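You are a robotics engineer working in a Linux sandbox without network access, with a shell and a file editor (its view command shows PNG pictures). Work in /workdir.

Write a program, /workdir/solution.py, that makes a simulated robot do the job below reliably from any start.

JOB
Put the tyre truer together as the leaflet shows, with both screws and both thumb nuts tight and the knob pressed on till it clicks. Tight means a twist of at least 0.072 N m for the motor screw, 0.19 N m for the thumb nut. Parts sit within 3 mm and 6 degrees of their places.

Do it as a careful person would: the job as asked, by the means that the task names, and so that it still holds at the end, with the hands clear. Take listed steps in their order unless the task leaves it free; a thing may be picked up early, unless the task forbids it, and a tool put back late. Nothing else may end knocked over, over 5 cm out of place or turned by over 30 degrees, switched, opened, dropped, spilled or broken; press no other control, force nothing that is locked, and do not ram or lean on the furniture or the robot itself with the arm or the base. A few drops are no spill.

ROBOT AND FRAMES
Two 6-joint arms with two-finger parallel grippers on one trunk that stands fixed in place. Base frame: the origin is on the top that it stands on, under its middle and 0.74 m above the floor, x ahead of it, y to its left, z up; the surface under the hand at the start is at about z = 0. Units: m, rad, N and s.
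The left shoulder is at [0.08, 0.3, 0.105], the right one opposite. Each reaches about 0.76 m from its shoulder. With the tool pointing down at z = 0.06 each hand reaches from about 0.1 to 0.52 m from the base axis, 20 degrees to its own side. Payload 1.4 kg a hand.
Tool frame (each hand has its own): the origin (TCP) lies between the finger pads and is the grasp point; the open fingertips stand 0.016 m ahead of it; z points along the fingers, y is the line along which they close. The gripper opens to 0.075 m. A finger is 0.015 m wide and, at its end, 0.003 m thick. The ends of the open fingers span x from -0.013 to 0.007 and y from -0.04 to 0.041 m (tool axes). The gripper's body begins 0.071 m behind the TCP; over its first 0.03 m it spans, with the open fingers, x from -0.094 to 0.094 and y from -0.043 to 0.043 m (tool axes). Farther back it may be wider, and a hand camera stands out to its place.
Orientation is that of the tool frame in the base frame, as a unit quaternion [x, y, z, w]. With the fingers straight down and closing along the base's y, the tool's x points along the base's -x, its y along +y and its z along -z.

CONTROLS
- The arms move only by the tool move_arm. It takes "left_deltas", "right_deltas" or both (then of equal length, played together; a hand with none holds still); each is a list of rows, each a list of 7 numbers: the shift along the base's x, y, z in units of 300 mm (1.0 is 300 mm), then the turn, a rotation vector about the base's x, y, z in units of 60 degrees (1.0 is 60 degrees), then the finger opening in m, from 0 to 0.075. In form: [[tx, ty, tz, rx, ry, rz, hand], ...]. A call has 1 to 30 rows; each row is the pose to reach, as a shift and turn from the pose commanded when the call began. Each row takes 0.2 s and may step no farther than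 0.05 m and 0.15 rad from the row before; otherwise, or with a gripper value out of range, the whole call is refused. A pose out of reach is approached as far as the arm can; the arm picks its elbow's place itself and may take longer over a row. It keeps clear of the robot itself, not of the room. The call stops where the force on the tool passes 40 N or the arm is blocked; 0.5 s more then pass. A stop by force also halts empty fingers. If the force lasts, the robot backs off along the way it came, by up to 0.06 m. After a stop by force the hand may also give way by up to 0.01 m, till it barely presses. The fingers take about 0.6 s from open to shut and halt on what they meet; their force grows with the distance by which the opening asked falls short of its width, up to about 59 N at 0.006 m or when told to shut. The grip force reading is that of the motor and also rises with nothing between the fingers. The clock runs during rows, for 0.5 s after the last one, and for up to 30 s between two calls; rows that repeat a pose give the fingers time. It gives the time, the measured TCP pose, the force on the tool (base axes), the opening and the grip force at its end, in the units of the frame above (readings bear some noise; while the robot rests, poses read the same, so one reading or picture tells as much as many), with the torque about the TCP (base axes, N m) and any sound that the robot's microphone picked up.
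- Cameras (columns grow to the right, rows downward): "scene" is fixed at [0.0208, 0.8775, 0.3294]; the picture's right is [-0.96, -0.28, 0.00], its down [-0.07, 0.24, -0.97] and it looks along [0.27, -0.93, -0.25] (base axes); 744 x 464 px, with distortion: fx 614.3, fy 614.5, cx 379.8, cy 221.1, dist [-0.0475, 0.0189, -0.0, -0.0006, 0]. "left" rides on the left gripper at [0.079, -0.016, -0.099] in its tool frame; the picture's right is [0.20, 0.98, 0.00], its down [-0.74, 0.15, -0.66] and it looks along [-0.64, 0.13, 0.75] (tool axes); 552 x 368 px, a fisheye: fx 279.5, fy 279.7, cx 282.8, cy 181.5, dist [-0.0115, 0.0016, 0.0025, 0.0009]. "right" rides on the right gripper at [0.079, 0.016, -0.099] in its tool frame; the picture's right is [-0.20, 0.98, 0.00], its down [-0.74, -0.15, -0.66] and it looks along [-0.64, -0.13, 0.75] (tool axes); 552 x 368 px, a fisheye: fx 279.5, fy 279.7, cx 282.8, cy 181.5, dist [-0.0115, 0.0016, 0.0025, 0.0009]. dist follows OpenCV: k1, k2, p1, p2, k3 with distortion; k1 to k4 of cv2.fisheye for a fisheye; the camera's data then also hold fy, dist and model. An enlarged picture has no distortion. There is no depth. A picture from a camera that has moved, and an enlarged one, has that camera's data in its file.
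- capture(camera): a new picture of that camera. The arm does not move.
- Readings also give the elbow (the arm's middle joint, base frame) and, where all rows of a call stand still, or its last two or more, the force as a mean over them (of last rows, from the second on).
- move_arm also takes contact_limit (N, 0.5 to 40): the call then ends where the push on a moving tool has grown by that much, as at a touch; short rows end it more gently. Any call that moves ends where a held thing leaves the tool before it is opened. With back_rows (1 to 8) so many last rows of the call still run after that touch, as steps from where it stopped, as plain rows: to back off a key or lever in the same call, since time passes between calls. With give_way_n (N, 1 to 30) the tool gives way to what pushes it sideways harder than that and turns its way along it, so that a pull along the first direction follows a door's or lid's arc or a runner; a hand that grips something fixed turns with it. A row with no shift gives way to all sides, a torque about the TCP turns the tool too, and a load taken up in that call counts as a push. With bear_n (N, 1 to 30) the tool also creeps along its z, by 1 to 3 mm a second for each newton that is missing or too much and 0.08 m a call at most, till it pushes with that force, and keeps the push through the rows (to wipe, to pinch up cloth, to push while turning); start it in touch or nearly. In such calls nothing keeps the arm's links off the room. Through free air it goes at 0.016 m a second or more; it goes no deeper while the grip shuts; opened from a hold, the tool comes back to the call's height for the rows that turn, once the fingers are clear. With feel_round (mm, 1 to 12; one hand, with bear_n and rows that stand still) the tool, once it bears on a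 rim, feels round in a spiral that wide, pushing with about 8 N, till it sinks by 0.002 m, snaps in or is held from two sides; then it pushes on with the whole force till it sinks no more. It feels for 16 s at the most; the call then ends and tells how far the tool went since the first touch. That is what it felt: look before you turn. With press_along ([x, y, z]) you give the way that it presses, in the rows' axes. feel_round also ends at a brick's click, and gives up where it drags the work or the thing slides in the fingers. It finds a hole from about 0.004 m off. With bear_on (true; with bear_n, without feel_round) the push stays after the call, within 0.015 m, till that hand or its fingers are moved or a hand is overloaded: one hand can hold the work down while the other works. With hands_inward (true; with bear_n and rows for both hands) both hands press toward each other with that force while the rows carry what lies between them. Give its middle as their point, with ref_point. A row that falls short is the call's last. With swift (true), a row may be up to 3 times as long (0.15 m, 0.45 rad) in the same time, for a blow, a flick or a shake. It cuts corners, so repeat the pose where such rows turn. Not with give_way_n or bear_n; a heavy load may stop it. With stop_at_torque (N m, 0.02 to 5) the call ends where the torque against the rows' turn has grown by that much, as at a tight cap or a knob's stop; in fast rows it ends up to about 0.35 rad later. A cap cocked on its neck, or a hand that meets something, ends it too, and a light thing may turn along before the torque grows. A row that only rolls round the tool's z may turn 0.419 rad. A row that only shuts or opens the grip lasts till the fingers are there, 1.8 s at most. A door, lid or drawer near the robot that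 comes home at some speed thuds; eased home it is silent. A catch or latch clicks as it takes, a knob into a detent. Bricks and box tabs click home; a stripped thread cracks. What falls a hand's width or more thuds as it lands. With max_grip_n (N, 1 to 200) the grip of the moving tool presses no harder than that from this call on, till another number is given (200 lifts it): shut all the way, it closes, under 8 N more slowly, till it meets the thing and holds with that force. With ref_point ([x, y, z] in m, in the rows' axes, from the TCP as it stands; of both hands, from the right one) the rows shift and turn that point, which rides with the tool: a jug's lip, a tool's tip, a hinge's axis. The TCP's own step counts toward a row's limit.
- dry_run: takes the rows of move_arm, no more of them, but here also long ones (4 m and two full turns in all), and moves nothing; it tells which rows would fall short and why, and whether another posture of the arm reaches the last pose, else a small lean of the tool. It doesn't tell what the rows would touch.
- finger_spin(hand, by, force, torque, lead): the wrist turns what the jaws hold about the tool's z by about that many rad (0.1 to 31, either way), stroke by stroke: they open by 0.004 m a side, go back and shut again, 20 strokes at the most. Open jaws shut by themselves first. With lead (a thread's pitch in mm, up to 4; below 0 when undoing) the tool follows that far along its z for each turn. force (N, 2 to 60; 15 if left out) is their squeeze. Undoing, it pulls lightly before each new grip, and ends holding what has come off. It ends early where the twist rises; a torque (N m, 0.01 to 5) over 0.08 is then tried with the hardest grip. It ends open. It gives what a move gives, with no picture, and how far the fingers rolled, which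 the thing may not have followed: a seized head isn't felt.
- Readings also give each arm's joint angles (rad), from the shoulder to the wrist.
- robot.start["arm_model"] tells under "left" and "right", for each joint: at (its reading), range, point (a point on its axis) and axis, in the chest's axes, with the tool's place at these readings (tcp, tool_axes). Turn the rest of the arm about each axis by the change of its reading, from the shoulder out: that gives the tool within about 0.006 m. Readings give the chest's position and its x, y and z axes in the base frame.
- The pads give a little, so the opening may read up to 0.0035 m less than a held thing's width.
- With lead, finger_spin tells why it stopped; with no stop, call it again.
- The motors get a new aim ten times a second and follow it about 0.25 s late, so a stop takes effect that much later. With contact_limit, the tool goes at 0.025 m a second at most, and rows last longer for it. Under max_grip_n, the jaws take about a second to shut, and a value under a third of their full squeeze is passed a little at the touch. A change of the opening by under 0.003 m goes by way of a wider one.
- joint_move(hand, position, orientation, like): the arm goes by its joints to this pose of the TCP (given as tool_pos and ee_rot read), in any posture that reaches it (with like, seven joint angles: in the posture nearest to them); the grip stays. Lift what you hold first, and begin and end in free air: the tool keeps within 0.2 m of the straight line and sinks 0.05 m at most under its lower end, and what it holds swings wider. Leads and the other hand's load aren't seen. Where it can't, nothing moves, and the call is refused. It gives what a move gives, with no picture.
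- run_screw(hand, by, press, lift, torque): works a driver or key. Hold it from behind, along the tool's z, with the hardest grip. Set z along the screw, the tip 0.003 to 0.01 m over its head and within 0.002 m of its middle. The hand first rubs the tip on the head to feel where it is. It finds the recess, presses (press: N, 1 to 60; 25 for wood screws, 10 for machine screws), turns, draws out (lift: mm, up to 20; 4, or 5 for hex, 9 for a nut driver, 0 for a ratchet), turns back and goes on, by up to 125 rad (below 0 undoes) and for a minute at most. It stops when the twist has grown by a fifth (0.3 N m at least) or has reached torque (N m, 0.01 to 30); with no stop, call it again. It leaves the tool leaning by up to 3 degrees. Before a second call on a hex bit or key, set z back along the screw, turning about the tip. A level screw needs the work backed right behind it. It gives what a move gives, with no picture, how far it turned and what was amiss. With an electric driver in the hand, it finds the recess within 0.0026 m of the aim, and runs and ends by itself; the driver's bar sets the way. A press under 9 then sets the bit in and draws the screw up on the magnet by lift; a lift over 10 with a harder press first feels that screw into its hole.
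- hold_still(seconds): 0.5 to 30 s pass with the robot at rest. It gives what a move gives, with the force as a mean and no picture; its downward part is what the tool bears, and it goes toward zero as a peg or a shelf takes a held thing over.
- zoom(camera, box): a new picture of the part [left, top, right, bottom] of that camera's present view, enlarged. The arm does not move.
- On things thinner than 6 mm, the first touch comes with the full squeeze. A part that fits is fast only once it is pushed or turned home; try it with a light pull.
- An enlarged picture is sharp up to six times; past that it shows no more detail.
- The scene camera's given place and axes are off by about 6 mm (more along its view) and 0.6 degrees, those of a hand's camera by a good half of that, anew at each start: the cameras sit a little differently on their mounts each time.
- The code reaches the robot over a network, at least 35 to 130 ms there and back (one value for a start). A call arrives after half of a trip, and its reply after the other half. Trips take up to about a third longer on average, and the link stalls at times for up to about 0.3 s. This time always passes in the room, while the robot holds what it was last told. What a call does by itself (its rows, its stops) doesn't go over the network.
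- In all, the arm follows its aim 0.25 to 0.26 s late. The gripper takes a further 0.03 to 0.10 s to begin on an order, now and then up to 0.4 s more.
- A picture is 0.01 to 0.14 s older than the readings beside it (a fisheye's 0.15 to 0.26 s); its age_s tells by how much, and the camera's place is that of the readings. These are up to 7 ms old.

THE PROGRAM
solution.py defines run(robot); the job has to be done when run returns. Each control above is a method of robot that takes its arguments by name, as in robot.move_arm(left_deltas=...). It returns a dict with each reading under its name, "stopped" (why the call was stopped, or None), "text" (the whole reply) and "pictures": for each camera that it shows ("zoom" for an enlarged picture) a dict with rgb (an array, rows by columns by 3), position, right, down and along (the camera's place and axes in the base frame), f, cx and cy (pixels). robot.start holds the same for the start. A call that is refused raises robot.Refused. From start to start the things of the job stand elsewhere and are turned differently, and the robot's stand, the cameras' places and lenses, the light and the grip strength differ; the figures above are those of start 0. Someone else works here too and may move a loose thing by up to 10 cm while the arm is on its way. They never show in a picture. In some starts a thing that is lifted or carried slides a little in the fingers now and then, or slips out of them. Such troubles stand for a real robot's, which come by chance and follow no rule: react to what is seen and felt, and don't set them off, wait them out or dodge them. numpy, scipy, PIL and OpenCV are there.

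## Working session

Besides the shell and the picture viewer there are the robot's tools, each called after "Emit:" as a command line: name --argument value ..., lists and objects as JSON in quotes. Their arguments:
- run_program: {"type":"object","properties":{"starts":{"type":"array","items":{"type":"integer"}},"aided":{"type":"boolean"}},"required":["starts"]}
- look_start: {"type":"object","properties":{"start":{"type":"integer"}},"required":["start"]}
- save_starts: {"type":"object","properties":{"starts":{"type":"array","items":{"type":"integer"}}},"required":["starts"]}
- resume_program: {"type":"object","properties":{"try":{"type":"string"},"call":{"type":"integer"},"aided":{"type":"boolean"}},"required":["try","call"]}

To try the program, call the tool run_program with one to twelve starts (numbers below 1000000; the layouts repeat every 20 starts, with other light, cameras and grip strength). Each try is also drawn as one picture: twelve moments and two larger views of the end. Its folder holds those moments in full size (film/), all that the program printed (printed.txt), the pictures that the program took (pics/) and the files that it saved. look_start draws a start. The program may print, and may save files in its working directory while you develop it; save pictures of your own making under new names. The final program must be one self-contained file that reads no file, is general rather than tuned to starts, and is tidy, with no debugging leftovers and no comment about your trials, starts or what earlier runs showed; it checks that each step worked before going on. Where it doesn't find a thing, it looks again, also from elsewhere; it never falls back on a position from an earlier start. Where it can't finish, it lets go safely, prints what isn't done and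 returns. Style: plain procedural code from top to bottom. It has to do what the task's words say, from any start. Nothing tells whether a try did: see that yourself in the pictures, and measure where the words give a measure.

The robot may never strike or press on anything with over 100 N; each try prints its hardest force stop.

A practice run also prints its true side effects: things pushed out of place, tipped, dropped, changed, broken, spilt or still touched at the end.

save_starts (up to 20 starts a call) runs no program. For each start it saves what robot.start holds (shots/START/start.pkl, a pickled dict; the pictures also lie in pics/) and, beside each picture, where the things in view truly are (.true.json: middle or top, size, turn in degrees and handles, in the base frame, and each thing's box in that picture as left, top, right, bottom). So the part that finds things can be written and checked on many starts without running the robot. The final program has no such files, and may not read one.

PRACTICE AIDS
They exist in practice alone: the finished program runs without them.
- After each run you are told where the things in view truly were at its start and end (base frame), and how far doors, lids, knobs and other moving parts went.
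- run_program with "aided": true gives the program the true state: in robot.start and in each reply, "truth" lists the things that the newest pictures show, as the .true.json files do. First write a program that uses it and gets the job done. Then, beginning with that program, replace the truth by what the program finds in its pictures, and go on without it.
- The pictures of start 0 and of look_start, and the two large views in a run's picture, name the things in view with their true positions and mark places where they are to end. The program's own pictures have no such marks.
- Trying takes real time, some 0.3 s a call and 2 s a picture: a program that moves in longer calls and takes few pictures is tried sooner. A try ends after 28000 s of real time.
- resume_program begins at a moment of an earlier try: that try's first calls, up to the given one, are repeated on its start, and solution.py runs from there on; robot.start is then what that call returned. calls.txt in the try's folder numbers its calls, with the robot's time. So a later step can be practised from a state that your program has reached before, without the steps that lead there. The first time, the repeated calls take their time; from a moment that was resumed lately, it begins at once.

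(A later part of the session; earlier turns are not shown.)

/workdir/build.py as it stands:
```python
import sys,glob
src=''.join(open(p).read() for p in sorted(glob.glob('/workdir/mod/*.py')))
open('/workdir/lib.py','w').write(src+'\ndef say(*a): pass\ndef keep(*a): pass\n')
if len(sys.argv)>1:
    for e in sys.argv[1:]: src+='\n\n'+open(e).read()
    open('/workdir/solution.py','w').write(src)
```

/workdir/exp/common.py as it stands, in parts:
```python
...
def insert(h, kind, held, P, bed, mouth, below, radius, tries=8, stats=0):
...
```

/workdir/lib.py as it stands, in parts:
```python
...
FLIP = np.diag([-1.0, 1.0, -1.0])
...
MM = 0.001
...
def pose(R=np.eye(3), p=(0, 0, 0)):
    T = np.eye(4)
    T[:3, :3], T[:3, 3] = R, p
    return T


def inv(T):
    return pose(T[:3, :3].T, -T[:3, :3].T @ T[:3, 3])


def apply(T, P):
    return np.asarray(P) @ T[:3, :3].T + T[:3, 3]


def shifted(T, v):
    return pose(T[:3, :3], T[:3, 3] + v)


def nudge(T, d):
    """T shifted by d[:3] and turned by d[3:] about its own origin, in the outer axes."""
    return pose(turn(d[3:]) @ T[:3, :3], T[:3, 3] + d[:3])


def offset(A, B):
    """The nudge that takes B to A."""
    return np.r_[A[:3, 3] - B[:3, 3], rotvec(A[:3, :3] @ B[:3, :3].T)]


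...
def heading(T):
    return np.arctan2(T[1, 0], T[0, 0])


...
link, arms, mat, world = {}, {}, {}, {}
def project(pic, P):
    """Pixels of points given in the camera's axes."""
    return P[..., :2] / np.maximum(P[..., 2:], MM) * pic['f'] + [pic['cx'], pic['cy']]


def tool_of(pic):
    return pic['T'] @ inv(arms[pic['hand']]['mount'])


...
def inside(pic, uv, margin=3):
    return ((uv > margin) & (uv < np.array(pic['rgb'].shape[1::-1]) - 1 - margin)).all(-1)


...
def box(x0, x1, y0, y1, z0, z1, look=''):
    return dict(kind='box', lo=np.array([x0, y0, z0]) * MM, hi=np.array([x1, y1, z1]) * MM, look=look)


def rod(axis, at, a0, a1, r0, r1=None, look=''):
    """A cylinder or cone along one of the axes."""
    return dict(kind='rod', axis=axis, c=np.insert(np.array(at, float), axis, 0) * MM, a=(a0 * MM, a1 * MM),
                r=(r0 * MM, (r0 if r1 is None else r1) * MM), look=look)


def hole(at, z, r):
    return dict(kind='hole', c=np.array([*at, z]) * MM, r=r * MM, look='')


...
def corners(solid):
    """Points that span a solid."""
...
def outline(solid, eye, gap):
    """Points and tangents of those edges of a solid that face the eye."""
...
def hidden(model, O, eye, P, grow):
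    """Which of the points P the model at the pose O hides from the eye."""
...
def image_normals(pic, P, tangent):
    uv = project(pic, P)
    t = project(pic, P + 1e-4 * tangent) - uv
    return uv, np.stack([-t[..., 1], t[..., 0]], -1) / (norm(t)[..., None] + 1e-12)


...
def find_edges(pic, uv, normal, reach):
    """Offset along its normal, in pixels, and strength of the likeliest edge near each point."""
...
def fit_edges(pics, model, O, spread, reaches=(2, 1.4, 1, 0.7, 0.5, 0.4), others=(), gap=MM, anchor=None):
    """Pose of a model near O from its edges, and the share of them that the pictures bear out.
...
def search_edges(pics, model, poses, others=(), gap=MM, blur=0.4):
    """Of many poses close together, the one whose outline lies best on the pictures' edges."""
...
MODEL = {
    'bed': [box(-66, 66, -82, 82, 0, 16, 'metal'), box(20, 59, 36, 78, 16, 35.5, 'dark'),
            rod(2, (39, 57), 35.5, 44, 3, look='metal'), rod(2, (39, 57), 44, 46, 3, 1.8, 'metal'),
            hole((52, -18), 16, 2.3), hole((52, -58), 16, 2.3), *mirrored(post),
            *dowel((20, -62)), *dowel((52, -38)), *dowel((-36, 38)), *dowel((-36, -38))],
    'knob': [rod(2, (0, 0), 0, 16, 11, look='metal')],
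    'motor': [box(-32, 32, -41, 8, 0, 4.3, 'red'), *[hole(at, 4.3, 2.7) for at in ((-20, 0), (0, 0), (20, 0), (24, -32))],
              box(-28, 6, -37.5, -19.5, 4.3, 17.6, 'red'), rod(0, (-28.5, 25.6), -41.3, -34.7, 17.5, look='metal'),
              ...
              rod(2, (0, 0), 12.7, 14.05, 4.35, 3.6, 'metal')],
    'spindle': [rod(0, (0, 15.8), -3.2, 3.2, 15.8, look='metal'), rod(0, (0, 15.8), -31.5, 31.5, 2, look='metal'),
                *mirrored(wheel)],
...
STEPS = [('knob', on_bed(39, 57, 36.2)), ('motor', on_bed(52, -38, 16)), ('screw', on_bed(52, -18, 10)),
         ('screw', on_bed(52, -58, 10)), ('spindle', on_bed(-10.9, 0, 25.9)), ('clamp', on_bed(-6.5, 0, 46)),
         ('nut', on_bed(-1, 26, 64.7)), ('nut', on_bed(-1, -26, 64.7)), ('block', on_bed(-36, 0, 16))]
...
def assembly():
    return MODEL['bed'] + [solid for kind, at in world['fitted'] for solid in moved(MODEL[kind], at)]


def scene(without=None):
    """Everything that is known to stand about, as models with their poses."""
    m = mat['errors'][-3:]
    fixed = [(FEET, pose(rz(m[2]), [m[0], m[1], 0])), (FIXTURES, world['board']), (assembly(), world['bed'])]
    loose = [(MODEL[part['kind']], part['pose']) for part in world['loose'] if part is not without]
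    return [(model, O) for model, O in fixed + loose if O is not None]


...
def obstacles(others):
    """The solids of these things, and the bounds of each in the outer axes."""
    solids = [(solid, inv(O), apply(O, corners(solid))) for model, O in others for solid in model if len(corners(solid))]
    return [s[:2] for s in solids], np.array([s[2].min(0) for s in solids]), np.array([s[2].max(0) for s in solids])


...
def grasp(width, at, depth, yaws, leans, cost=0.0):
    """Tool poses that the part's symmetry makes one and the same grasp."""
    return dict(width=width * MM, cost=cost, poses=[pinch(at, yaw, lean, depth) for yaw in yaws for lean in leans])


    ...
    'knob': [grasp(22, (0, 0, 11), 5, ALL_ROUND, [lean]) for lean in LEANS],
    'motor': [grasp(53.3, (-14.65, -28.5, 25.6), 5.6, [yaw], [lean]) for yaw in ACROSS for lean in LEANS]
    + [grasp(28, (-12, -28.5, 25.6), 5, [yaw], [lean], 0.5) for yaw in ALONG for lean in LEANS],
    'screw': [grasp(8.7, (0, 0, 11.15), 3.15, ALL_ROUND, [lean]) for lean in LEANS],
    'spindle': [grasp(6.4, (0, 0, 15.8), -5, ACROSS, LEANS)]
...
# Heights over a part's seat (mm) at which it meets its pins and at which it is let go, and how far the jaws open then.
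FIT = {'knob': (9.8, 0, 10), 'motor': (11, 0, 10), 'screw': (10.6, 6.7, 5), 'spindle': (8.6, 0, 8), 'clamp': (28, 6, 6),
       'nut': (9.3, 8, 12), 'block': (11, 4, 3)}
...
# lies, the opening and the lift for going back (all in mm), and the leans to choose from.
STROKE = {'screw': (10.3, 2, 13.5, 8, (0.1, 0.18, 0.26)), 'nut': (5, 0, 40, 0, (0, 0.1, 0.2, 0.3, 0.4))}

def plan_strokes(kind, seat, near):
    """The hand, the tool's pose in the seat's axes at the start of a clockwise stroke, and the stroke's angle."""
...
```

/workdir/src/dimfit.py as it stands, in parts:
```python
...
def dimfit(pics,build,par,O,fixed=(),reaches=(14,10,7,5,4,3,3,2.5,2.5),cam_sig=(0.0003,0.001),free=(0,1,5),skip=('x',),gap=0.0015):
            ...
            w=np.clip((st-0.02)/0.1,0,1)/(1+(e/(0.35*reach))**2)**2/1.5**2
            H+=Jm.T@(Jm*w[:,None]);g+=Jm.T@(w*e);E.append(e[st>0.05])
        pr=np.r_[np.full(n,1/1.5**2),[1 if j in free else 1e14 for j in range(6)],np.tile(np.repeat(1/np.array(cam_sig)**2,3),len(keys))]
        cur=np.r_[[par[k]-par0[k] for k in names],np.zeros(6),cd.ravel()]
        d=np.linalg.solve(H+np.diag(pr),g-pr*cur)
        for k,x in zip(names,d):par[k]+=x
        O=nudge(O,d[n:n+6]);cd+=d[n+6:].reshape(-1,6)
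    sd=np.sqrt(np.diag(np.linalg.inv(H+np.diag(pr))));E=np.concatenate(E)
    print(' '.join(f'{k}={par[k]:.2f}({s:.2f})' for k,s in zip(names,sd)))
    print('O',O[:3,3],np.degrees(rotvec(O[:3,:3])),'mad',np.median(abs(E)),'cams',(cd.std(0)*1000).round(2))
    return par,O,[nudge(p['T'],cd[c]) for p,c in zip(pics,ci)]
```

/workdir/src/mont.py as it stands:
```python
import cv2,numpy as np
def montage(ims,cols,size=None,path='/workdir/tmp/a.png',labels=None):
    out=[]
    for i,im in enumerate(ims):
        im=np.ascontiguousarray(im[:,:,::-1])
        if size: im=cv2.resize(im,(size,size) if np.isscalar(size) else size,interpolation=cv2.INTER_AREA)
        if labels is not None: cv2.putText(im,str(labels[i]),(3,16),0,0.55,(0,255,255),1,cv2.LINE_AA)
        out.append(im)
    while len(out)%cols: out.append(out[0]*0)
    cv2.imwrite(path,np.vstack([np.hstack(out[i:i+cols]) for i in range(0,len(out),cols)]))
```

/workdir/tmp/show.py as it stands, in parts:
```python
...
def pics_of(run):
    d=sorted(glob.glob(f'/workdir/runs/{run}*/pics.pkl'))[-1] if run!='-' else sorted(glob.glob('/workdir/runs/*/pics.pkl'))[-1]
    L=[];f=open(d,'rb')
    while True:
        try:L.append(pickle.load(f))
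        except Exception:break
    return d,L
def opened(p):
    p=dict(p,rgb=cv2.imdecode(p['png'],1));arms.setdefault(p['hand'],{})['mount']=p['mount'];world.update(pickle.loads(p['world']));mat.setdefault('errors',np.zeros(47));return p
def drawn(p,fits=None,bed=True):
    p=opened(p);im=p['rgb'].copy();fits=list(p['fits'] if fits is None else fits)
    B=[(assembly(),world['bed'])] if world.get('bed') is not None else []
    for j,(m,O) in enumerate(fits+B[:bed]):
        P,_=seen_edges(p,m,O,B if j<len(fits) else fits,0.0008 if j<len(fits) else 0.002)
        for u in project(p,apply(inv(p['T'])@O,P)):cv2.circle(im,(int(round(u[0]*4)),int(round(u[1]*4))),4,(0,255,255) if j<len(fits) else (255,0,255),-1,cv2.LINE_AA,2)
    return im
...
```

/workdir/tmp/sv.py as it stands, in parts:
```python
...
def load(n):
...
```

View /workdir/tmp/a.png

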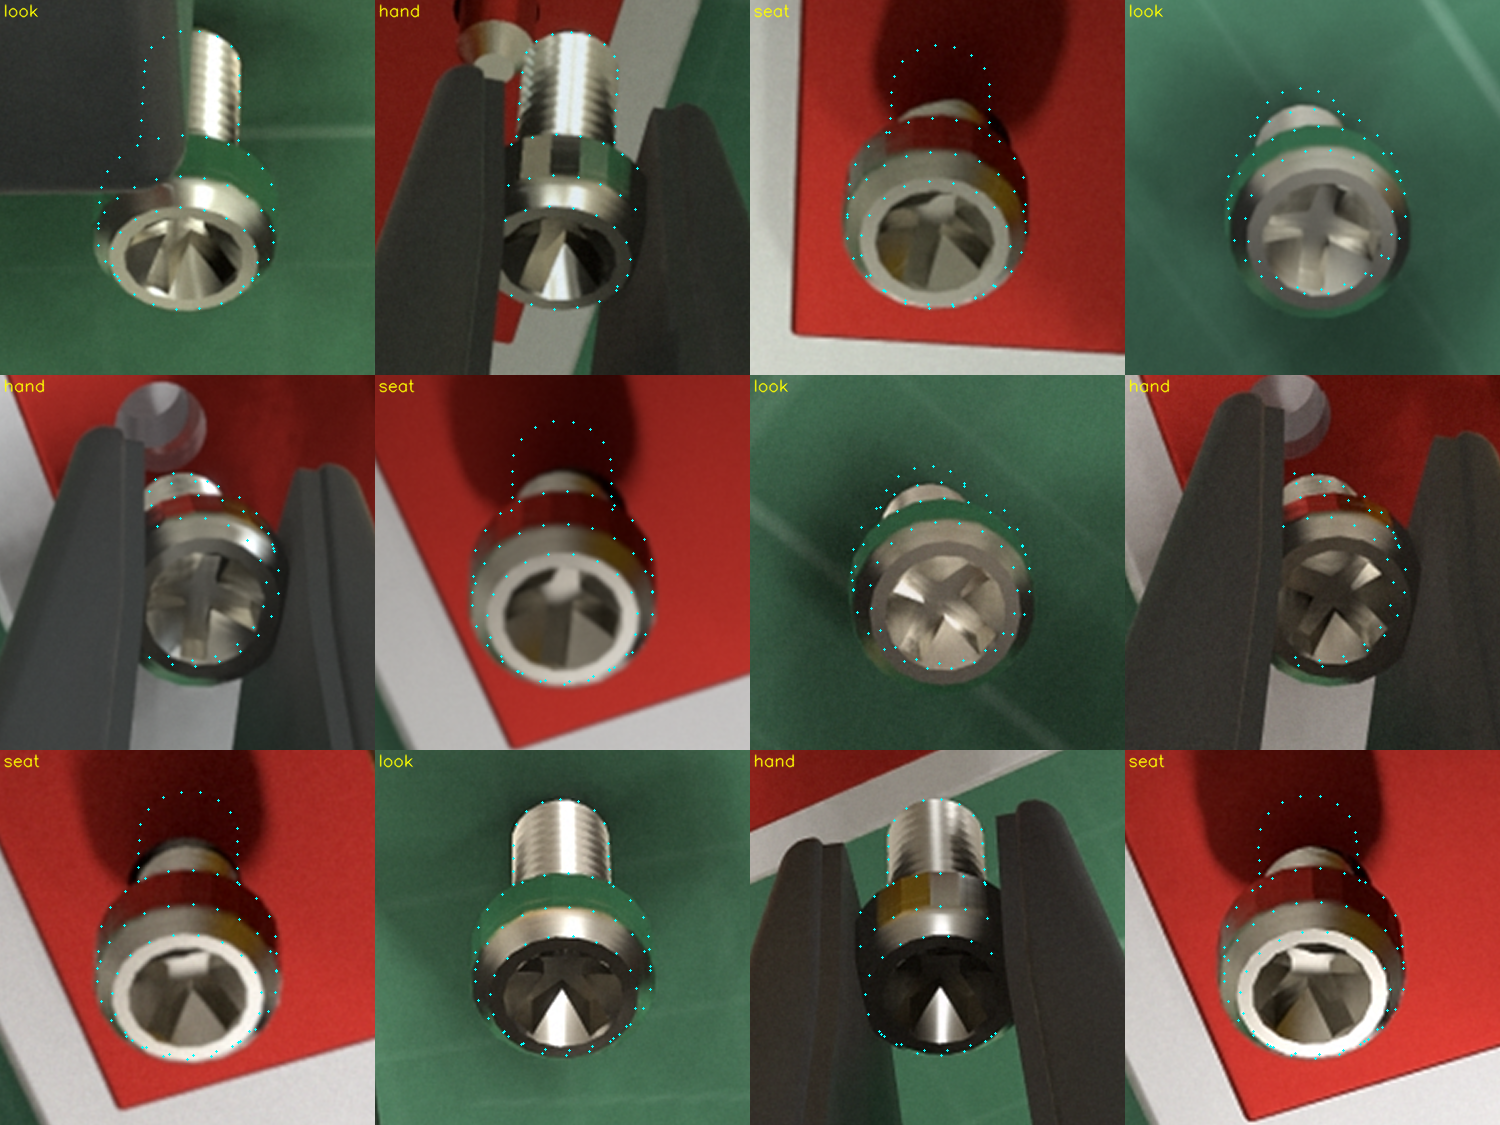

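```bash
cd /workdir; cat > tmp/dims.py <<'E'
import sys;sys.path.insert(0,'/workdir/tmp')
from show import *
import lib
def edges_all(pic,model,O,others,gap):
    eye=pic['T'][:3,3];parts=[outline(s,apply(inv(O),eye),gap) for s in model if s['look']!='vague']
    return np.vstack([q[0] for q in parts]),np.vstack([q[1] for q in parts])
def dims(items,build,par,free,reaches=(0.8,0.6,0.5,0.4,0.3,0.3,0.25,0.25),gap=0.0006,sd=1.0):
    """items: [pic,O,others]; free: 6 spreads"""
    names=list(par);p0=dict(par);par=dict(par);n=len(names)
    for reach in reaches:
        model=build(**par);pert=[build(**{**par,k:par[k]+1e-4}) for k in names];H=np.eye(n)/sd**2;g=-np.array([par[k]-p0[k] for k in names])/sd**2;sh=[]
        for it in items:
            pic,O,others=it;arms.setdefault(pic['hand'],{})['mount']=pic['mount']
            O,s=fit_edges([pic],model,O,free,(reach,reach),others,gap);it[1]=O;sh.append(s)
            P,T=edges_all(pic,model,O,others,gap);eye=pic['T'][:3,3];M=inv(pic['T'])@O
            ok=inside(pic,project(pic,apply(M,P)),6)&~hidden(model,O,eye,apply(O,P),-0.2*MM)
            for other,at in [*others,(pic['fingers'],tool_of(pic))]:ok&=~hidden(other,at,eye,apply(O,P),0.6*MM)
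            if ok.sum()<10:continue
            Q=apply(M,P[ok]);uv,nr=image_normals(pic,Q,T[ok]@M[:3,:3].T);sc=pic['f']/np.median(Q[:,2]);wd=max(reach*MM*sc,2)
            e,st=find_edges(pic,uv,nr,wd);J=np.zeros((ok.sum(),n+6))
            for j,m in enumerate(pert):
                Q2=edges_all(pic,m,O,others,gap)[0]
                if len(Q2)==len(P):J[:,j]=((project(pic,apply(M,Q2[ok]))-uv)*nr).sum(1)/1e-4
            for j in range(6):J[:,n+j]=((project(pic,apply(inv(pic['T'])@nudge(O,np.eye(6)[j]*1e-6),P[ok]))-uv)*nr).sum(1)/1e-6
            w=np.clip((st-0.02)/0.1,0,1)/(1+(e/(0.35*wd))**2)**2/(1+(0.25*MM*sc)**2)
            A=J.T@(J*w[:,None]);b=J.T@(w*e);A[n:,n:]+=np.diag(np.maximum(free,1e-7)**-2.0);K=A[:n,n:]@np.linalg.inv(A[n:,n:])
            H+=A[:n,:n]-K@A[n:,:n];g+=b[:n]-K@b[n:]
        for k,x in zip(names,np.linalg.solve(H,g)):par[k]+=x
    print(' '.join(f'{k}={par[k]:.2f}({s:.2f})' for k,s in zip(names,np.sqrt(np.diag(np.linalg.inv(H))))),'share',np.round(sh,2));return par
def collect(runs,kind,tags):
    out=[];sig=lambda m:(len(m),m[0]['kind'],round(float(np.abs(corners(m[0])).max()),3))
    import glob
    for r in sorted(sum([glob.glob(f'/workdir/runs/{x}*') for x in runs],[])):
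        for p in pics_of(r.split('/')[-1])[1]:
            if p['fits'] and p['tag'] in tags and sig(p['fits'][0][0])[1:]==sig(MODEL[kind])[1:]:
                q=opened(p);out.append([q,p['fits'][0][1],[(assembly(),world['bed'])] if world.get('bed') is not None else []])
    return out
E
python - <<'E'
import sys;sys.path.insert(0,'tmp')
from dims import *
def build(rs,z1,R,z2,rt,z3,rr):return [rod(2,(0,0),0,z1,rs),rod(2,(0,0),z1,z2,R),rod(2,(0,0),z2,z3,R,rt),hole((0,0),z3,rr)]
par=dict(rs=2.5,z1=9.8,R=4.45,z2=12.7,rt=3.6,z3=14.2,rr=2.9)
I=collect(['031'],'screw',['look'])
st=np.arange(-2,2.1,0.25)*MM
for it in I:
    arms[it[0]['hand']]['mount']=it[0]['mount'];O=search_edges([it[0]],build(**par),[shifted(it[1],[x,y,0]) for x in st for y in st],it[2],0.0006,0.25);print(offset(O,it[1])[:2]*1e3,end=' ');it[1]=O
print();par=dims(I,build,par,[0.002,0.002,0,0,0,0])
I=collect(['031'],'screw',['seat'])[::4]
par2=dims(I,build,par,[0.001,0.001,0.0001,0,0,0])
E
```

```text
[0. 0.] [0. 0.] [0. 0.] [0. 0.] [-0.25 -1.  ] [-0.5 -1. ] [ 1.   -0.25] [-0.75 -0.75] [-0.75 -0.75] [-0.75 -0.75] [0.25 0.  ] [-0.25  0.  ] [-0.25  0.  ] [1.75 0.  ] [0. 0.] [0. 0.] [0. 0.] [0. 0.] 
rs=2.57(0.02) z1=9.75(0.07) R=4.48(0.01) z2=12.79(0.06) rt=3.65(0.01) z3=14.03(0.06) rr=2.91(0.02) share [0.92 0.92 0.96 0.96 0.77 0.94 0.91 0.89 0.9  0.92 0.91 0.92 0.95 0.95 0.93 0.97 0.95 0.95]
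rs=2.57(0.14) z1=9.92(0.19) R=4.50(0.01) z2=12.82(0.18) rt=3.62(0.01) z3=14.04(0.18) rr=2.85(0.01) share [0.98 0.95 0.98 0.94 0.96 0.96 0.96 0.97 0.97 0.97 0.96 0.91 0.95 0.98 0.95 0.93 0.95 0.94 0.95 0.98 0.99 0.97 0.97 0.96 0.96 0.97 0.97 0.96 0.96 0.99 0.97 0.98 0.97 0.98 0.97 0.92 0.96 0.96]
```

```bash
cd /workdir; grep -E " start | stroke |strokes" runs/031_start4/log.txt | tail -32 | cut -c1-130; grep -E " start |strokes" runs/031_start3/log.txt | cut -c1-130; grep -E " start |strokes" runs/031_start1/log.txt | cut -c1-130 | head -22
```

```text
1010   stroke 25 height 1.22 twist [-0.08  0.04  0.28] F [-5.4 -2.6  2.5] gap 7.4 55.3 t 615.7
1027     start [ 0.57  1.98 -0.94  8.75 -3.29  0.47] lead [-1.61  3.63 -9.  ]
1043   stroke 26 height 1.16 twist [-0.1   0.01  0.3 ] F [-1.8 -2.   3.5] gap 7.4 55.0 t 629.9
1063     start [-0.69  0.09 -0.93 -1.05  2.07  0.16] lead [-1.96  3.67 -9.  ]
1075   stroke 27 height 1.06 twist [-0.08  0.05  0.22] F [-0.5 -0.7  5. ] gap 7.4 55.2 t 644.2
1132 strokes right 195.0 lean 0.1 yaw 97.47
1146     start [-0.53 -0.32 -1.14 -1.44  4.06 -3.29] lead [-1.94  1.58 -2.95]
1156   stroke 0 height 5.99 twist [-0.02  0.06  0.02] F [ 2.7 -0.7  3.6] gap 7.7 55.1 t 709.5
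1165     start [-1.22  0.57  2.08 -0.59 -0.87  0.7 ] lead [-2.55  1.86 -1.91]
1177   stroke 1 height 5.48 twist [ 0.01 -0.09  0.09] F [ 1.5 -0.3  1.8] gap 7.7 54.8 t 725.3
1186     start [-0.98  0.37  1.06 -0.73  4.01  0.58] lead [-3.03  2.05 -1.38]
1196   stroke 2 height 5.09 twist [-0.03  0.02  0.07] F [2.1 0.9 2.4] gap 7.7 55.0 t 740.9
1205     start [-0.61  0.83 -0.64  2.47  0.5   5.24] lead [-3.34  2.46 -1.7 ]
1217   stroke 3 height 4.67 twist [-0.05 -0.04  0.02] F [ 1.5 -0.1 -0.4] gap 7.7 55.0 t 756.1
1226     start [-1.   -1.21  0.22 -1.23  2.5  -2.04] lead [-3.84  1.85 -1.59]
1237   stroke 4 height 4.28 twist [0.01 0.   0.05] F [ 2.8 -0.4  0.9] gap 7.7 55.0 t 771.6
1247     start [-0.81 -1.07 -0.42 -4.48  4.28  0.35] lead [-4.25  1.32 -1.8 ]
1259   stroke 5 height 3.86 twist [-0.09 -0.05  0.04] F [ 2.5 -0.3  1.6] gap 7.7 55.4 t 786.8
1268     start [-1.19 -0.49  0.18 -3.35  4.02  1.31] lead [-4.84  1.08 -1.71]
1280   stroke 6 height 3.4 twist [-0.15  0.04  0.05] F [-4.2 -1.7  0.4] gap 7.7 55.2 t 802.2
1291     start [-1.03 -1.43 -1.02 -5.08  6.87 -0.9 ] lead [-5.35  0.36 -2.22]
1303   stroke 7 height 3.02 twist [-0.1   0.08  0.08] F [ 3.3 -0.4  3.5] gap 7.7 54.8 t 817.5
1316     start [-1.33 -0.9  -0.34 -1.24  5.61 -2.86] lead [-6.02 -0.09 -2.39]
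1331   stroke 8 height 2.55 twist [ 0.03 -0.03  0.1 ] F [1.7 1.2 1.3] gap 7.7 55.4 t 832.9
1345     start [-1.21 -0.64 -0.84 -2.26  6.76  3.42] lead [-6.63 -0.41 -2.81]
1358   stroke 9 height 2.07 twist [-0.02  0.06  0.07] F [4.1 0.8 3. ] gap 7.7 54.8 t 848.1
1370     start [-1.41 -0.43 -0.85 -2.25  4.77 -1.25] lead [-7.33 -0.63 -3.24]
1384   stroke 10 height 1.62 twist [ 0.   -0.06  0.07] F [3.1 0.4 1.8] gap 7.7 54.4 t 863.6
1398     start [-1.33 -0.56 -0.87 -3.96  4.61  0.43] lead [-8.   -0.91 -3.67]
1409   stroke 11 height 1.19 twist [-0.03 -0.06  0.1 ] F [3.8 1.3 3.3] gap 7.4 54.8 t 879.1
1421     start [-1.3   1.22 -0.72  5.12  3.78 -3.94] lead [-8.65 -0.3  -4.03]
1433   stroke 12 height 0.95 twist [ 0.71 -0.62  0.79] F [-4.3  0.4  3.3] gap 6.7 54.9 t 894.9
314 strokes right 165.0 lean 0.1 yaw 82.27
332     start [-0.39  1.03  1.74  3.18 -1.54  3.42] lead [-1.11  2.18 -1.02]
355     start [-0.5   1.69  1.86  7.66 -6.38 -3.21] lead [-1.36  3.02 -0.09]
375     start [ 0.58 -0.13  1.69  0.43  1.64  1.  ] lead [-1.07  2.96  0.75]
397     start [ 0.12  0.56  1.37  3.91 -6.16 -1.13] lead [-1.01  3.24  1.44]
417     start [-0.19 -0.51 -0.14 -2.49  4.71  0.94] lead [-1.1   2.98  1.37]
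436     start [ 0.44  0.13  0.62  1.35 -1.24  2.17] lead [-0.88  3.05  1.68]
455     start [ 0.15  0.81 -0.41  3.42 -0.84 -0.29] lead [-0.8   3.45  1.48]
473     start [ 0.08  0.15  0.4  -2.76  2.47 -0.09] lead [-0.76  3.53  1.68]
494     start [-0.38 -0.35 -0.02 -2.48 -0.87  2.14] lead [-0.95  3.35  1.67]
515     start [-1.06  0.4  -0.61 -1.68 -1.41 -4.62] lead [-1.48  3.55  1.36]
537     start [ 0.4   0.41 -1.45  4.98 -2.46  3.29] lead [-1.28  3.76  0.63]
557     start [ 0.53 -0.09 -0.95 -2.37 -0.84  0.21] lead [-1.02  3.71  0.16]
580     start [-1.06  0.24 -1.12 -2.25  7.15  3.46] lead [-1.55  3.83 -0.4 ]
604     start [-0.06  0.86 -1.13 -1.61 -0.52  2.49] lead [-1.57  4.26 -0.97]
625     start [-0.14 -0.99 -1.2   0.76  2.67 -0.85] lead [-1.65  3.77 -1.57]
645     start [-0.12  0.07 -1.16 -0.88  0.36  2.65] lead [-1.71  3.81 -2.15]
663     start [-1.01 -0.3  -1.16 -2.13  1.02 -1.58] lead [-2.21  3.65 -2.73]
682     start [ 0.12  0.44 -1.05  1.46  3.89 -1.65] lead [-2.15  3.87 -3.25]
701     start [-0.53  0.43 -1.2  -2.02  0.01 -3.81] lead [-2.41  4.09 -3.85]
726     start [-0.83  0.58 -1.21 -0.76  1.24  2.22] lead [-2.83  4.38 -4.46]
758     start [ 0.31 -0.12 -0.99 -3.45  0.95  4.98] lead [-2.67  4.32 -4.96]
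793     start [ 0.26 -0.41 -1.1  -4.27 -0.36 -1.66] lead [-2.54  4.12 -5.51]
825     start [ 0.3   0.87 -1.09  1.19  0.23  2.35] lead [-2.39  4.55 -6.05]
854     start [-0.08  0.28 -1.16  6.74 -0.9   2.86] lead [-2.44  4.69 -6.63]
884     start [ 0.36  0.43 -0.99 -4.63  4.22 -2.78] lead [-2.26  4.91 -7.13]
966 strokes right 187.5 lean 0.1 yaw 97.71
986     start [-0.81  0.06  1.95 -0.2   7.16 -1.04] lead [-2.53  2.2  -2.11]
1010     start [-0.71 -0.23  1.24 -0.35  4.66  5.41] lead [-2.88  2.09 -1.49]
1035     start [-0.78  1.16  1.9   2.6  -2.27  5.33] lead [-3.27  2.67 -0.54]
1060     start [-0.3  -0.52 -1.41 -1.25  0.52 -5.03] lead [-3.42  2.41 -1.25]
1081     start [-0.48  0.53 -0.38  3.67 -4.29  3.69] lead [-3.67  2.68 -1.44]
1100     start [-0.64 -0.9  -0.64 -1.5   3.1  -1.59] lead [-3.98  2.23 -1.76]
1116     start [-0.94 -0.61  0.16 -5.98  8.99  1.64] lead [-4.45  1.92 -1.68]
1137     start [-0.95 -0.08 -0.23 -1.62  2.7  -1.37] lead [-4.93  1.88 -1.79]
1157     start [-0.82 -1.82 -1.41 -3.87  6.71 -3.56] lead [-5.34  0.97 -2.5 ]
1178     start [-0.95  0.04 -0.89  0.35  0.36  1.77] lead [-5.81  0.99 -2.94]
1208     start [-1.05 -0.95 -1.03 -1.7   3.28 -1.73] lead [-6.34  0.52 -3.46]
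1234     start [-0.94 -0.16 -0.93 -1.55  3.61 -1.12] lead [-6.81  0.44 -3.93]
1258     start [-0.6   1.39 -0.95  0.    1.48  8.37] lead [-7.11  1.13 -4.4 ]
339 strokes right 165.0 lean 0.1 yaw 82.45
357     start [-0.2  -0.53 -1.03  3.96  1.08  4.29] lead [-0.4   1.43 -3.01]
376     start [-1.1   0.96  1.71  5.06  1.31  7.47] lead [-0.95  1.92 -2.16]
397     start [ 0.54 -0.4  -0.06 -2.2  -2.18 -2.26] lead [-0.68  1.72 -2.19]
421     start [ 0.17 -0.01  0.81  5.17 -0.28  0.11] lead [-0.59  1.71 -1.78]
441     start [ 0.73  0.29  0.86  3.19 -2.54  0.2 ] lead [-0.23  1.86 -1.35]
461     start [-0.41 -0.03 -0.59 -1.46 -1.53  1.37] lead [-0.43  1.84 -1.65]
481     start [-0.21 -0.35  0.82 -1.83 -3.82 -1.18] lead [-0.54  1.67 -1.24]
502     start [-0.05  0.55 -0.08  0.76  1.16  0.38] lead [-0.56  1.94 -1.28]
525     start [ 0.48  0.2   0.01 -1.13  3.74  1.56] lead [-0.32  2.04 -1.27]
547     start [ 0.25 -0.63 -0.8  -1.36 -0.38 -5.94] lead [-0.2   1.73 -1.67]
569     start [-0.47  0.98 -0.67 -0.46 -2.58  3.94] lead [-0.43  2.22 -2.01]
593     start [-0.46 -0.31 -1.1   0.03  3.24 -0.93] lead [-0.66  2.06 -2.56]
617     start [-0.34 -0.44 -1.23 -2.    0.03 -3.2 ] lead [-0.83  1.84 -3.17]
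640     start [ 0.53  0.88 -1.29  3.78 -2.31  6.39] lead [-0.57  2.28 -3.82]
661     start [-1.03 -0.3  -1.24 -2.45  5.61 -1.96] lead [-1.08  2.13 -4.44]
681     start [ 0.45 -0.41 -1.23  4.08 -0.   -3.02] lead [-0.86  1.92 -5.06]
701     start [-1.16  0.58 -1.27  1.4   1.24  2.61] lead [-1.44  2.22 -5.69]
730     start [ 0.28 -1.14 -1.19 -8.46  4.64  3.11] lead [-1.3   1.64 -6.29]
766     start [-1.01 -1.75 -1.22 -8.51  6.22  0.9 ] lead [-1.8   0.77 -6.9 ]
801     start [ 0.58  1.03 -1.14  5.8  -1.96  0.04] lead [-1.51  1.28 -7.47]
837     start [-0.31 -0.15 -1.23 -3.36  2.39 -2.51] lead [-1.66  1.21 -8.09]
```

```bash
cd /workdir; python - <<'E'
import sys;sys.path.insert(0,'tmp')
from dims import *
def motor(t,y0,y1,x1,hr,cz,az,ay,R,gr,g0,g1,c0,c1,c2,Rc,cy):
    return [box(-x1,x1,y0,y1,0,t),*[hole(at,t,hr) for at in ((-20,0),(0,0),(20,0),(24,-32))],box(-28,6,ay-cy,ay+cy,t,cz),rod(0,(ay,az),g0,g1,gr),
      rod(0,(ay,az),c0,-22,R),rod(0,(ay,az),-22,-2,R+.1),rod(0,(ay,az),-2,c1,R),rod(0,(ay,az),c1,c2,Rc)]
I=collect(['031'],'motor',['look']);print(len(I))
par=dims(I,motor,dict(t=4.8,y0=-41,y1=8,x1=32,hr=2.7,cz=17.6,az=25.6,ay=-28.5,R=14,gr=17.5,g0=-41.3,g1=-34.7,c0=-30,c1=6,c2=12,Rc=13.5,cy=9),[0.002,0.002,0,0,0,0.02],gap=0.0015)
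def clamp(x,y,z0,z1,hx,hy,hr,f0,f1,fy):return [box(-x,x,-y,y,z0,z1),box(-f1,-f0,-fy,fy,0,z0),box(f0,f1,-fy,fy,0,z0),hole((-hx,hy),z1,hr),hole((hx,hy),z1,hr)]
I=collect(['031_start3'],'clamp',['look']);print(len(I))
par=dims(I,clamp,dict(x=35,y=12.5,z0=12.1,z1=18.7,hx=26,hy=5.5,hr=2.8,f0=20,f1=32,fy=12),[0.002,0.002,0,0,0,0.02],gap=0.001)
I=collect(['031'],'spindle',['look','seat']);print(len(I))
ims=[drawn(dict(i[0]),[(MODEL['spindle'],i[1])]) for i in I[:6]]
montage(ims,3,size=500)
E
```

```text
12
t=4.38(0.04) y0=-41.31(0.05) y1=7.86(0.07) x1=32.05(0.02) hr=2.68(0.03) cz=17.68(0.77) az=26.00(0.08) ay=-29.06(0.09) R=14.13(0.02) gr=17.63(0.06) g0=-41.25(0.04) g1=-34.84(0.03) c0=-30.05(0.03) c1=6.06(0.02) c2=11.96(0.03) Rc=13.42(0.04) cy=8.46(0.09) share [0.82 0.81 0.83 0.8  0.85 0.81 0.84 0.84 0.89 0.87 0.91 0.93]
2
x=35.32(0.18) y=12.59(0.07) z0=13.63(0.84) z1=17.32(0.70) hx=26.20(0.15) hy=5.53(0.07) hr=2.72(0.05) f0=19.43(0.39) f1=31.93(0.30) fy=12.02(0.09) share [0.94 0.95]
9
```

View /workdir/tmp/a.png

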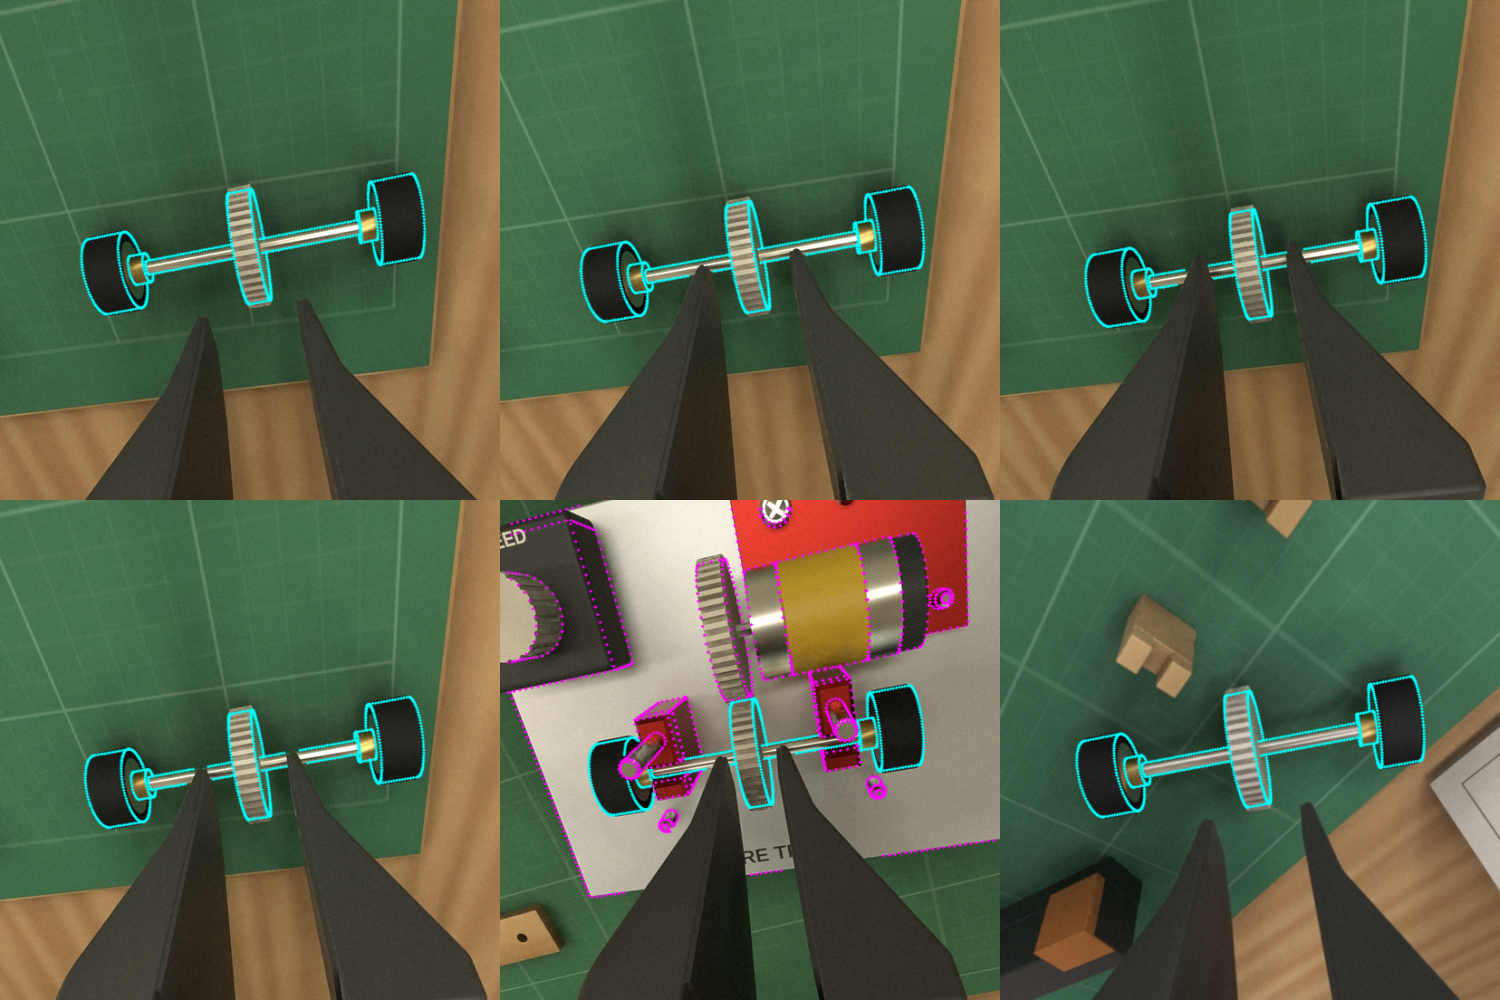

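```bash
cd /workdir; cp -r mod mod_v1; python - <<'E'
import re
def sub(f,a,b,n=1):
    s=open(f).read();assert s.count(a)>=1,(f,a);open(f,'w').write(s.replace(a,b) if n==0 else s.replace(a,b,n))
f='mod/d_parts.py'
s=open(f).read()
i=s.index("    'motor': [");j=s.index("    'spindle': [")
s=s[:i]+"""    'motor': [box(-32, 32, -41.3, 8, 0, 4.5, 'red'), *[hole(at, 4.5, 2.7) for at in ((-20, 0), (0, 0), (20, 0), (24, -32))],
              box(-28, 6, -37.5, -20.5, 4.5, 17.6, 'red'), rod(0, (-29, 26), -41.3, -34.8, 17.6, look='metal'),
              rod(0, (-29, 26), -30, -22, 14.1, look='metal'), rod(0, (-29, 26), -22, -2, 14.2, look='yellow'),
              rod(0, (-29, 26), -2, 6, 14.1, look='metal'), rod(0, (-29, 26), 6, 12, 13.4, look='dark')],
    'screw': [rod(2, (0, 0), 0, 1, 1.5, 2.5, 'vague'), rod(2, (0, 0), 1, 10.8, 2.55, look='metal'),
              rod(2, (0, 0), 10.8, 13.8, 4.5, look='metal'), rod(2, (0, 0), 13.8, 15, 4.5, 3.63, 'metal'), hole((0, 0), 15, 2.88)],
"""+s[j:]
open(f,'w').write(s)
f='mod/f_plan.py'
sub(f,"(-14.65, -28.5, 25.6)","(-14.65, -29, 26)");sub(f,"(-12, -28.5, 25.6)","(-12, -29, 26)")
sub(f,"grasp(8.7, (0, 0, 11.15), 3.15,","grasp(9, (0, 0, 12.3), 3.3,")
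sub(f,"'screw': (10.6, 6.7, 5)","'screw': (10.8, 5.7, 5)")
sub(f,"'screw': (10.3, 2, 13.5, 8,","'screw': (11, 2, 13.5, 9,")
E
cat > tmp/strokes.py <<'E'
import sys;sys.path.insert(0,'/workdir');
from lib import *
import lib,pickle
np.set_printoptions(precision=2, suppress=True, linewidth=200)
for n in eval(sys.argv[1]):
    s=pickle.load(open(f'/workdir/data/sv/state{n}.pkl','rb'));arms.update(s['arms']);mat.update(s['mat']);world.update(pickle.load(open(f'/workdir/data/sv/world{n}.pkl','rb')))
    world['loose']=[];out=[]
    for k,(kind,at) in enumerate(STEPS):
        if kind in STROKE:
            world['fitted']=STEPS[:k];r=plan_strokes(kind,world['bed']@at,obstacles(scene()))
            out.append('None' if r is None else f"{r[0][0]} sw {np.degrees(r[2]):3.0f} lean {np.arccos(-r[1][2,2]):.2f} yaw {np.degrees(heading(at@r[1]@pose(FLIP))):4.0f}")
    print(n,(world['bed'][:2,3]*1e3).round(),round(np.degrees(heading(world['bed']))),' | '.join(out))
E
python build.py; sed -n 1,15p tmp/pl.py; time python tmp/strokes.py 'range(20)'
```

```text
from sv import *
def info(h,T): 
    a=angles_for(h,T);return f'l{np.degrees(np.arccos(-T[2,2])):.0f}y{np.degrees(heading(T@pose(FLIP))):.0f}'
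for n in eval(sys.argv[1]):
    s=pickle.load(open(f'/workdir/data/sv/state{n}.pkl','rb'));arms.update(s['arms']);mat.update(s['mat'])
    if n in(4,8,13):mat['errors']*=0
    world.update(pickle.load(open(f'/workdir/data/sv/world{n}.pkl','rb')))
    sc=[p for p in world['loose'] if p['kind']=='screw']
    if len(sc)>2:world['loose']=[p for p in world['loose'] if p is not sc[2]]
    if n==4:[p for p in world['loose'] if p['kind']=='block'][0]['pose']=pose(rz(0.5),[0.43,-0.47,0.006])
    t0=time.time();line=f'{n:2d} bed {world["bed"][:2,3]*1e3}'
    for kind,at in STEPS:
        part=[p for p in world['loose'] if p['kind']==kind][0];seat=world['bed']@at;line+=f'\n   {kind}'
        for k in range(3):
            r=plan(part,seat)
0 [385.  77.] 0 l sw 180 lean 0.10 yaw   83 | l sw 158 lean 0.26 yaw   45 | l sw 195 lean 0.10 yaw   83 | l sw 195 lean 0.10 yaw   75
1 [331. -74.] 0 r sw 172 lean 0.10 yaw   90 | r sw 188 lean 0.10 yaw   98 | r sw 195 lean 0.00 yaw  158 | r sw 195 lean 0.00 yaw  150
2 [373. -35.] 1 r sw 120 lean 0.18 yaw   90 | r sw 188 lean 0.10 yaw   98 | l sw 195 lean 0.10 yaw   68 | r sw 165 lean 0.10 yaw  120
3 [371. -25.] 0 r sw 172 lean 0.10 yaw   90 | r sw 188 lean 0.10 yaw   98 | l sw 188 lean 0.10 yaw   53 | r sw 195 lean 0.10 yaw  150
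4 [ 381. -127.] 0 r sw 188 lean 0.10 yaw   90 | r sw 195 lean 0.10 yaw   98 | r sw 195 lean 0.00 yaw  143 | r sw 195 lean 0.00 yaw  135
5 [329.  73.] 0 l sw 172 lean 0.10 yaw   75 | l sw 195 lean 0.10 yaw   75 | l sw 195 lean 0.00 yaw   83 | l sw 195 lean 0.00 yaw   75
6 [378. -27.] 0 r sw 172 lean 0.10 yaw   90 | r sw 180 lean 0.10 yaw   98 | l sw 195 lean 0.10 yaw   68 | r sw 195 lean 0.00 yaw  150
7 [366.   5.] 0 l sw 142 lean 0.10 yaw   45 | l sw 195 lean 0.18 yaw   53 | l sw 195 lean 0.00 yaw   68 | l sw 195 lean 0.10 yaw   60
8 [375.  22.] 0 l sw 172 lean 0.10 yaw   75 | r sw 172 lean 0.10 yaw   98 | l sw 195 lean 0.00 yaw   75 | l sw 195 lean 0.10 yaw   68
9 [339. -62.] -1 r sw 172 lean 0.10 yaw   90 | r sw 188 lean 0.10 yaw   98 | r sw 195 lean 0.00 yaw  158 | r sw 195 lean 0.00 yaw  158
10 [319.  15.] 0 r sw 158 lean 0.10 yaw   90 | l sw 195 lean 0.10 yaw   68 | l sw 195 lean 0.00 yaw   68 | l sw 195 lean 0.00 yaw   68
11 [376.  80.] 1 l sw 180 lean 0.10 yaw   83 | l sw 195 lean 0.10 yaw   75 | l sw 195 lean 0.00 yaw   83 | l sw 195 lean 0.10 yaw   75
12 [375. -20.] 0 r sw 165 lean 0.10 yaw   90 | r sw 180 lean 0.10 yaw   98 | l sw 195 lean 0.10 yaw   68 | r sw 195 lean 0.10 yaw  158
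13 [321. -74.] 0 r sw 165 lean 0.10 yaw   90 | r sw 180 lean 0.10 yaw   98 | r sw 195 lean 0.00 yaw  165 | r sw 195 lean 0.00 yaw  158
14 [327.  26.] 0 r sw 165 lean 0.10 yaw   90 | l sw 195 lean 0.10 yaw   68 | l sw 195 lean 0.00 yaw   75 | l sw 195 lean 0.10 yaw   68
15 [372. -26.] 0 r sw 172 lean 0.10 yaw   90 | r sw 180 lean 0.10 yaw   98 | l sw 195 lean 0.10 yaw   60 | r sw 195 lean 0.10 yaw  150
16 [381. -80.] 0 r sw 172 lean 0.10 yaw   90 | r sw 188 lean 0.10 yaw   98 | r sw 195 lean 0.10 yaw  150 | r sw 195 lean 0.00 yaw  150
17 [379.  19.] 0 l sw 135 lean 0.18 yaw   30 | r sw 158 lean 0.18 yaw  105 | l sw 195 lean 0.10 yaw   75 | l sw 195 lean 0.10 yaw   68
18 [377. -22.] 0 r sw 165 lean 0.10 yaw   90 | r sw 180 lean 0.10 yaw   98 | l sw 195 lean 0.10 yaw   75 | r sw 195 lean 0.10 yaw  150
19 [321.  23.] 2 r sw 158 lean 0.10 yaw   90 | l sw 195 lean 0.10 yaw   68 | l sw 195 lean 0.00 yaw   68 | l sw 195 lean 0.00 yaw   68
real	0m30.306s
user	0m30.453s
sys	0m0.040s
```

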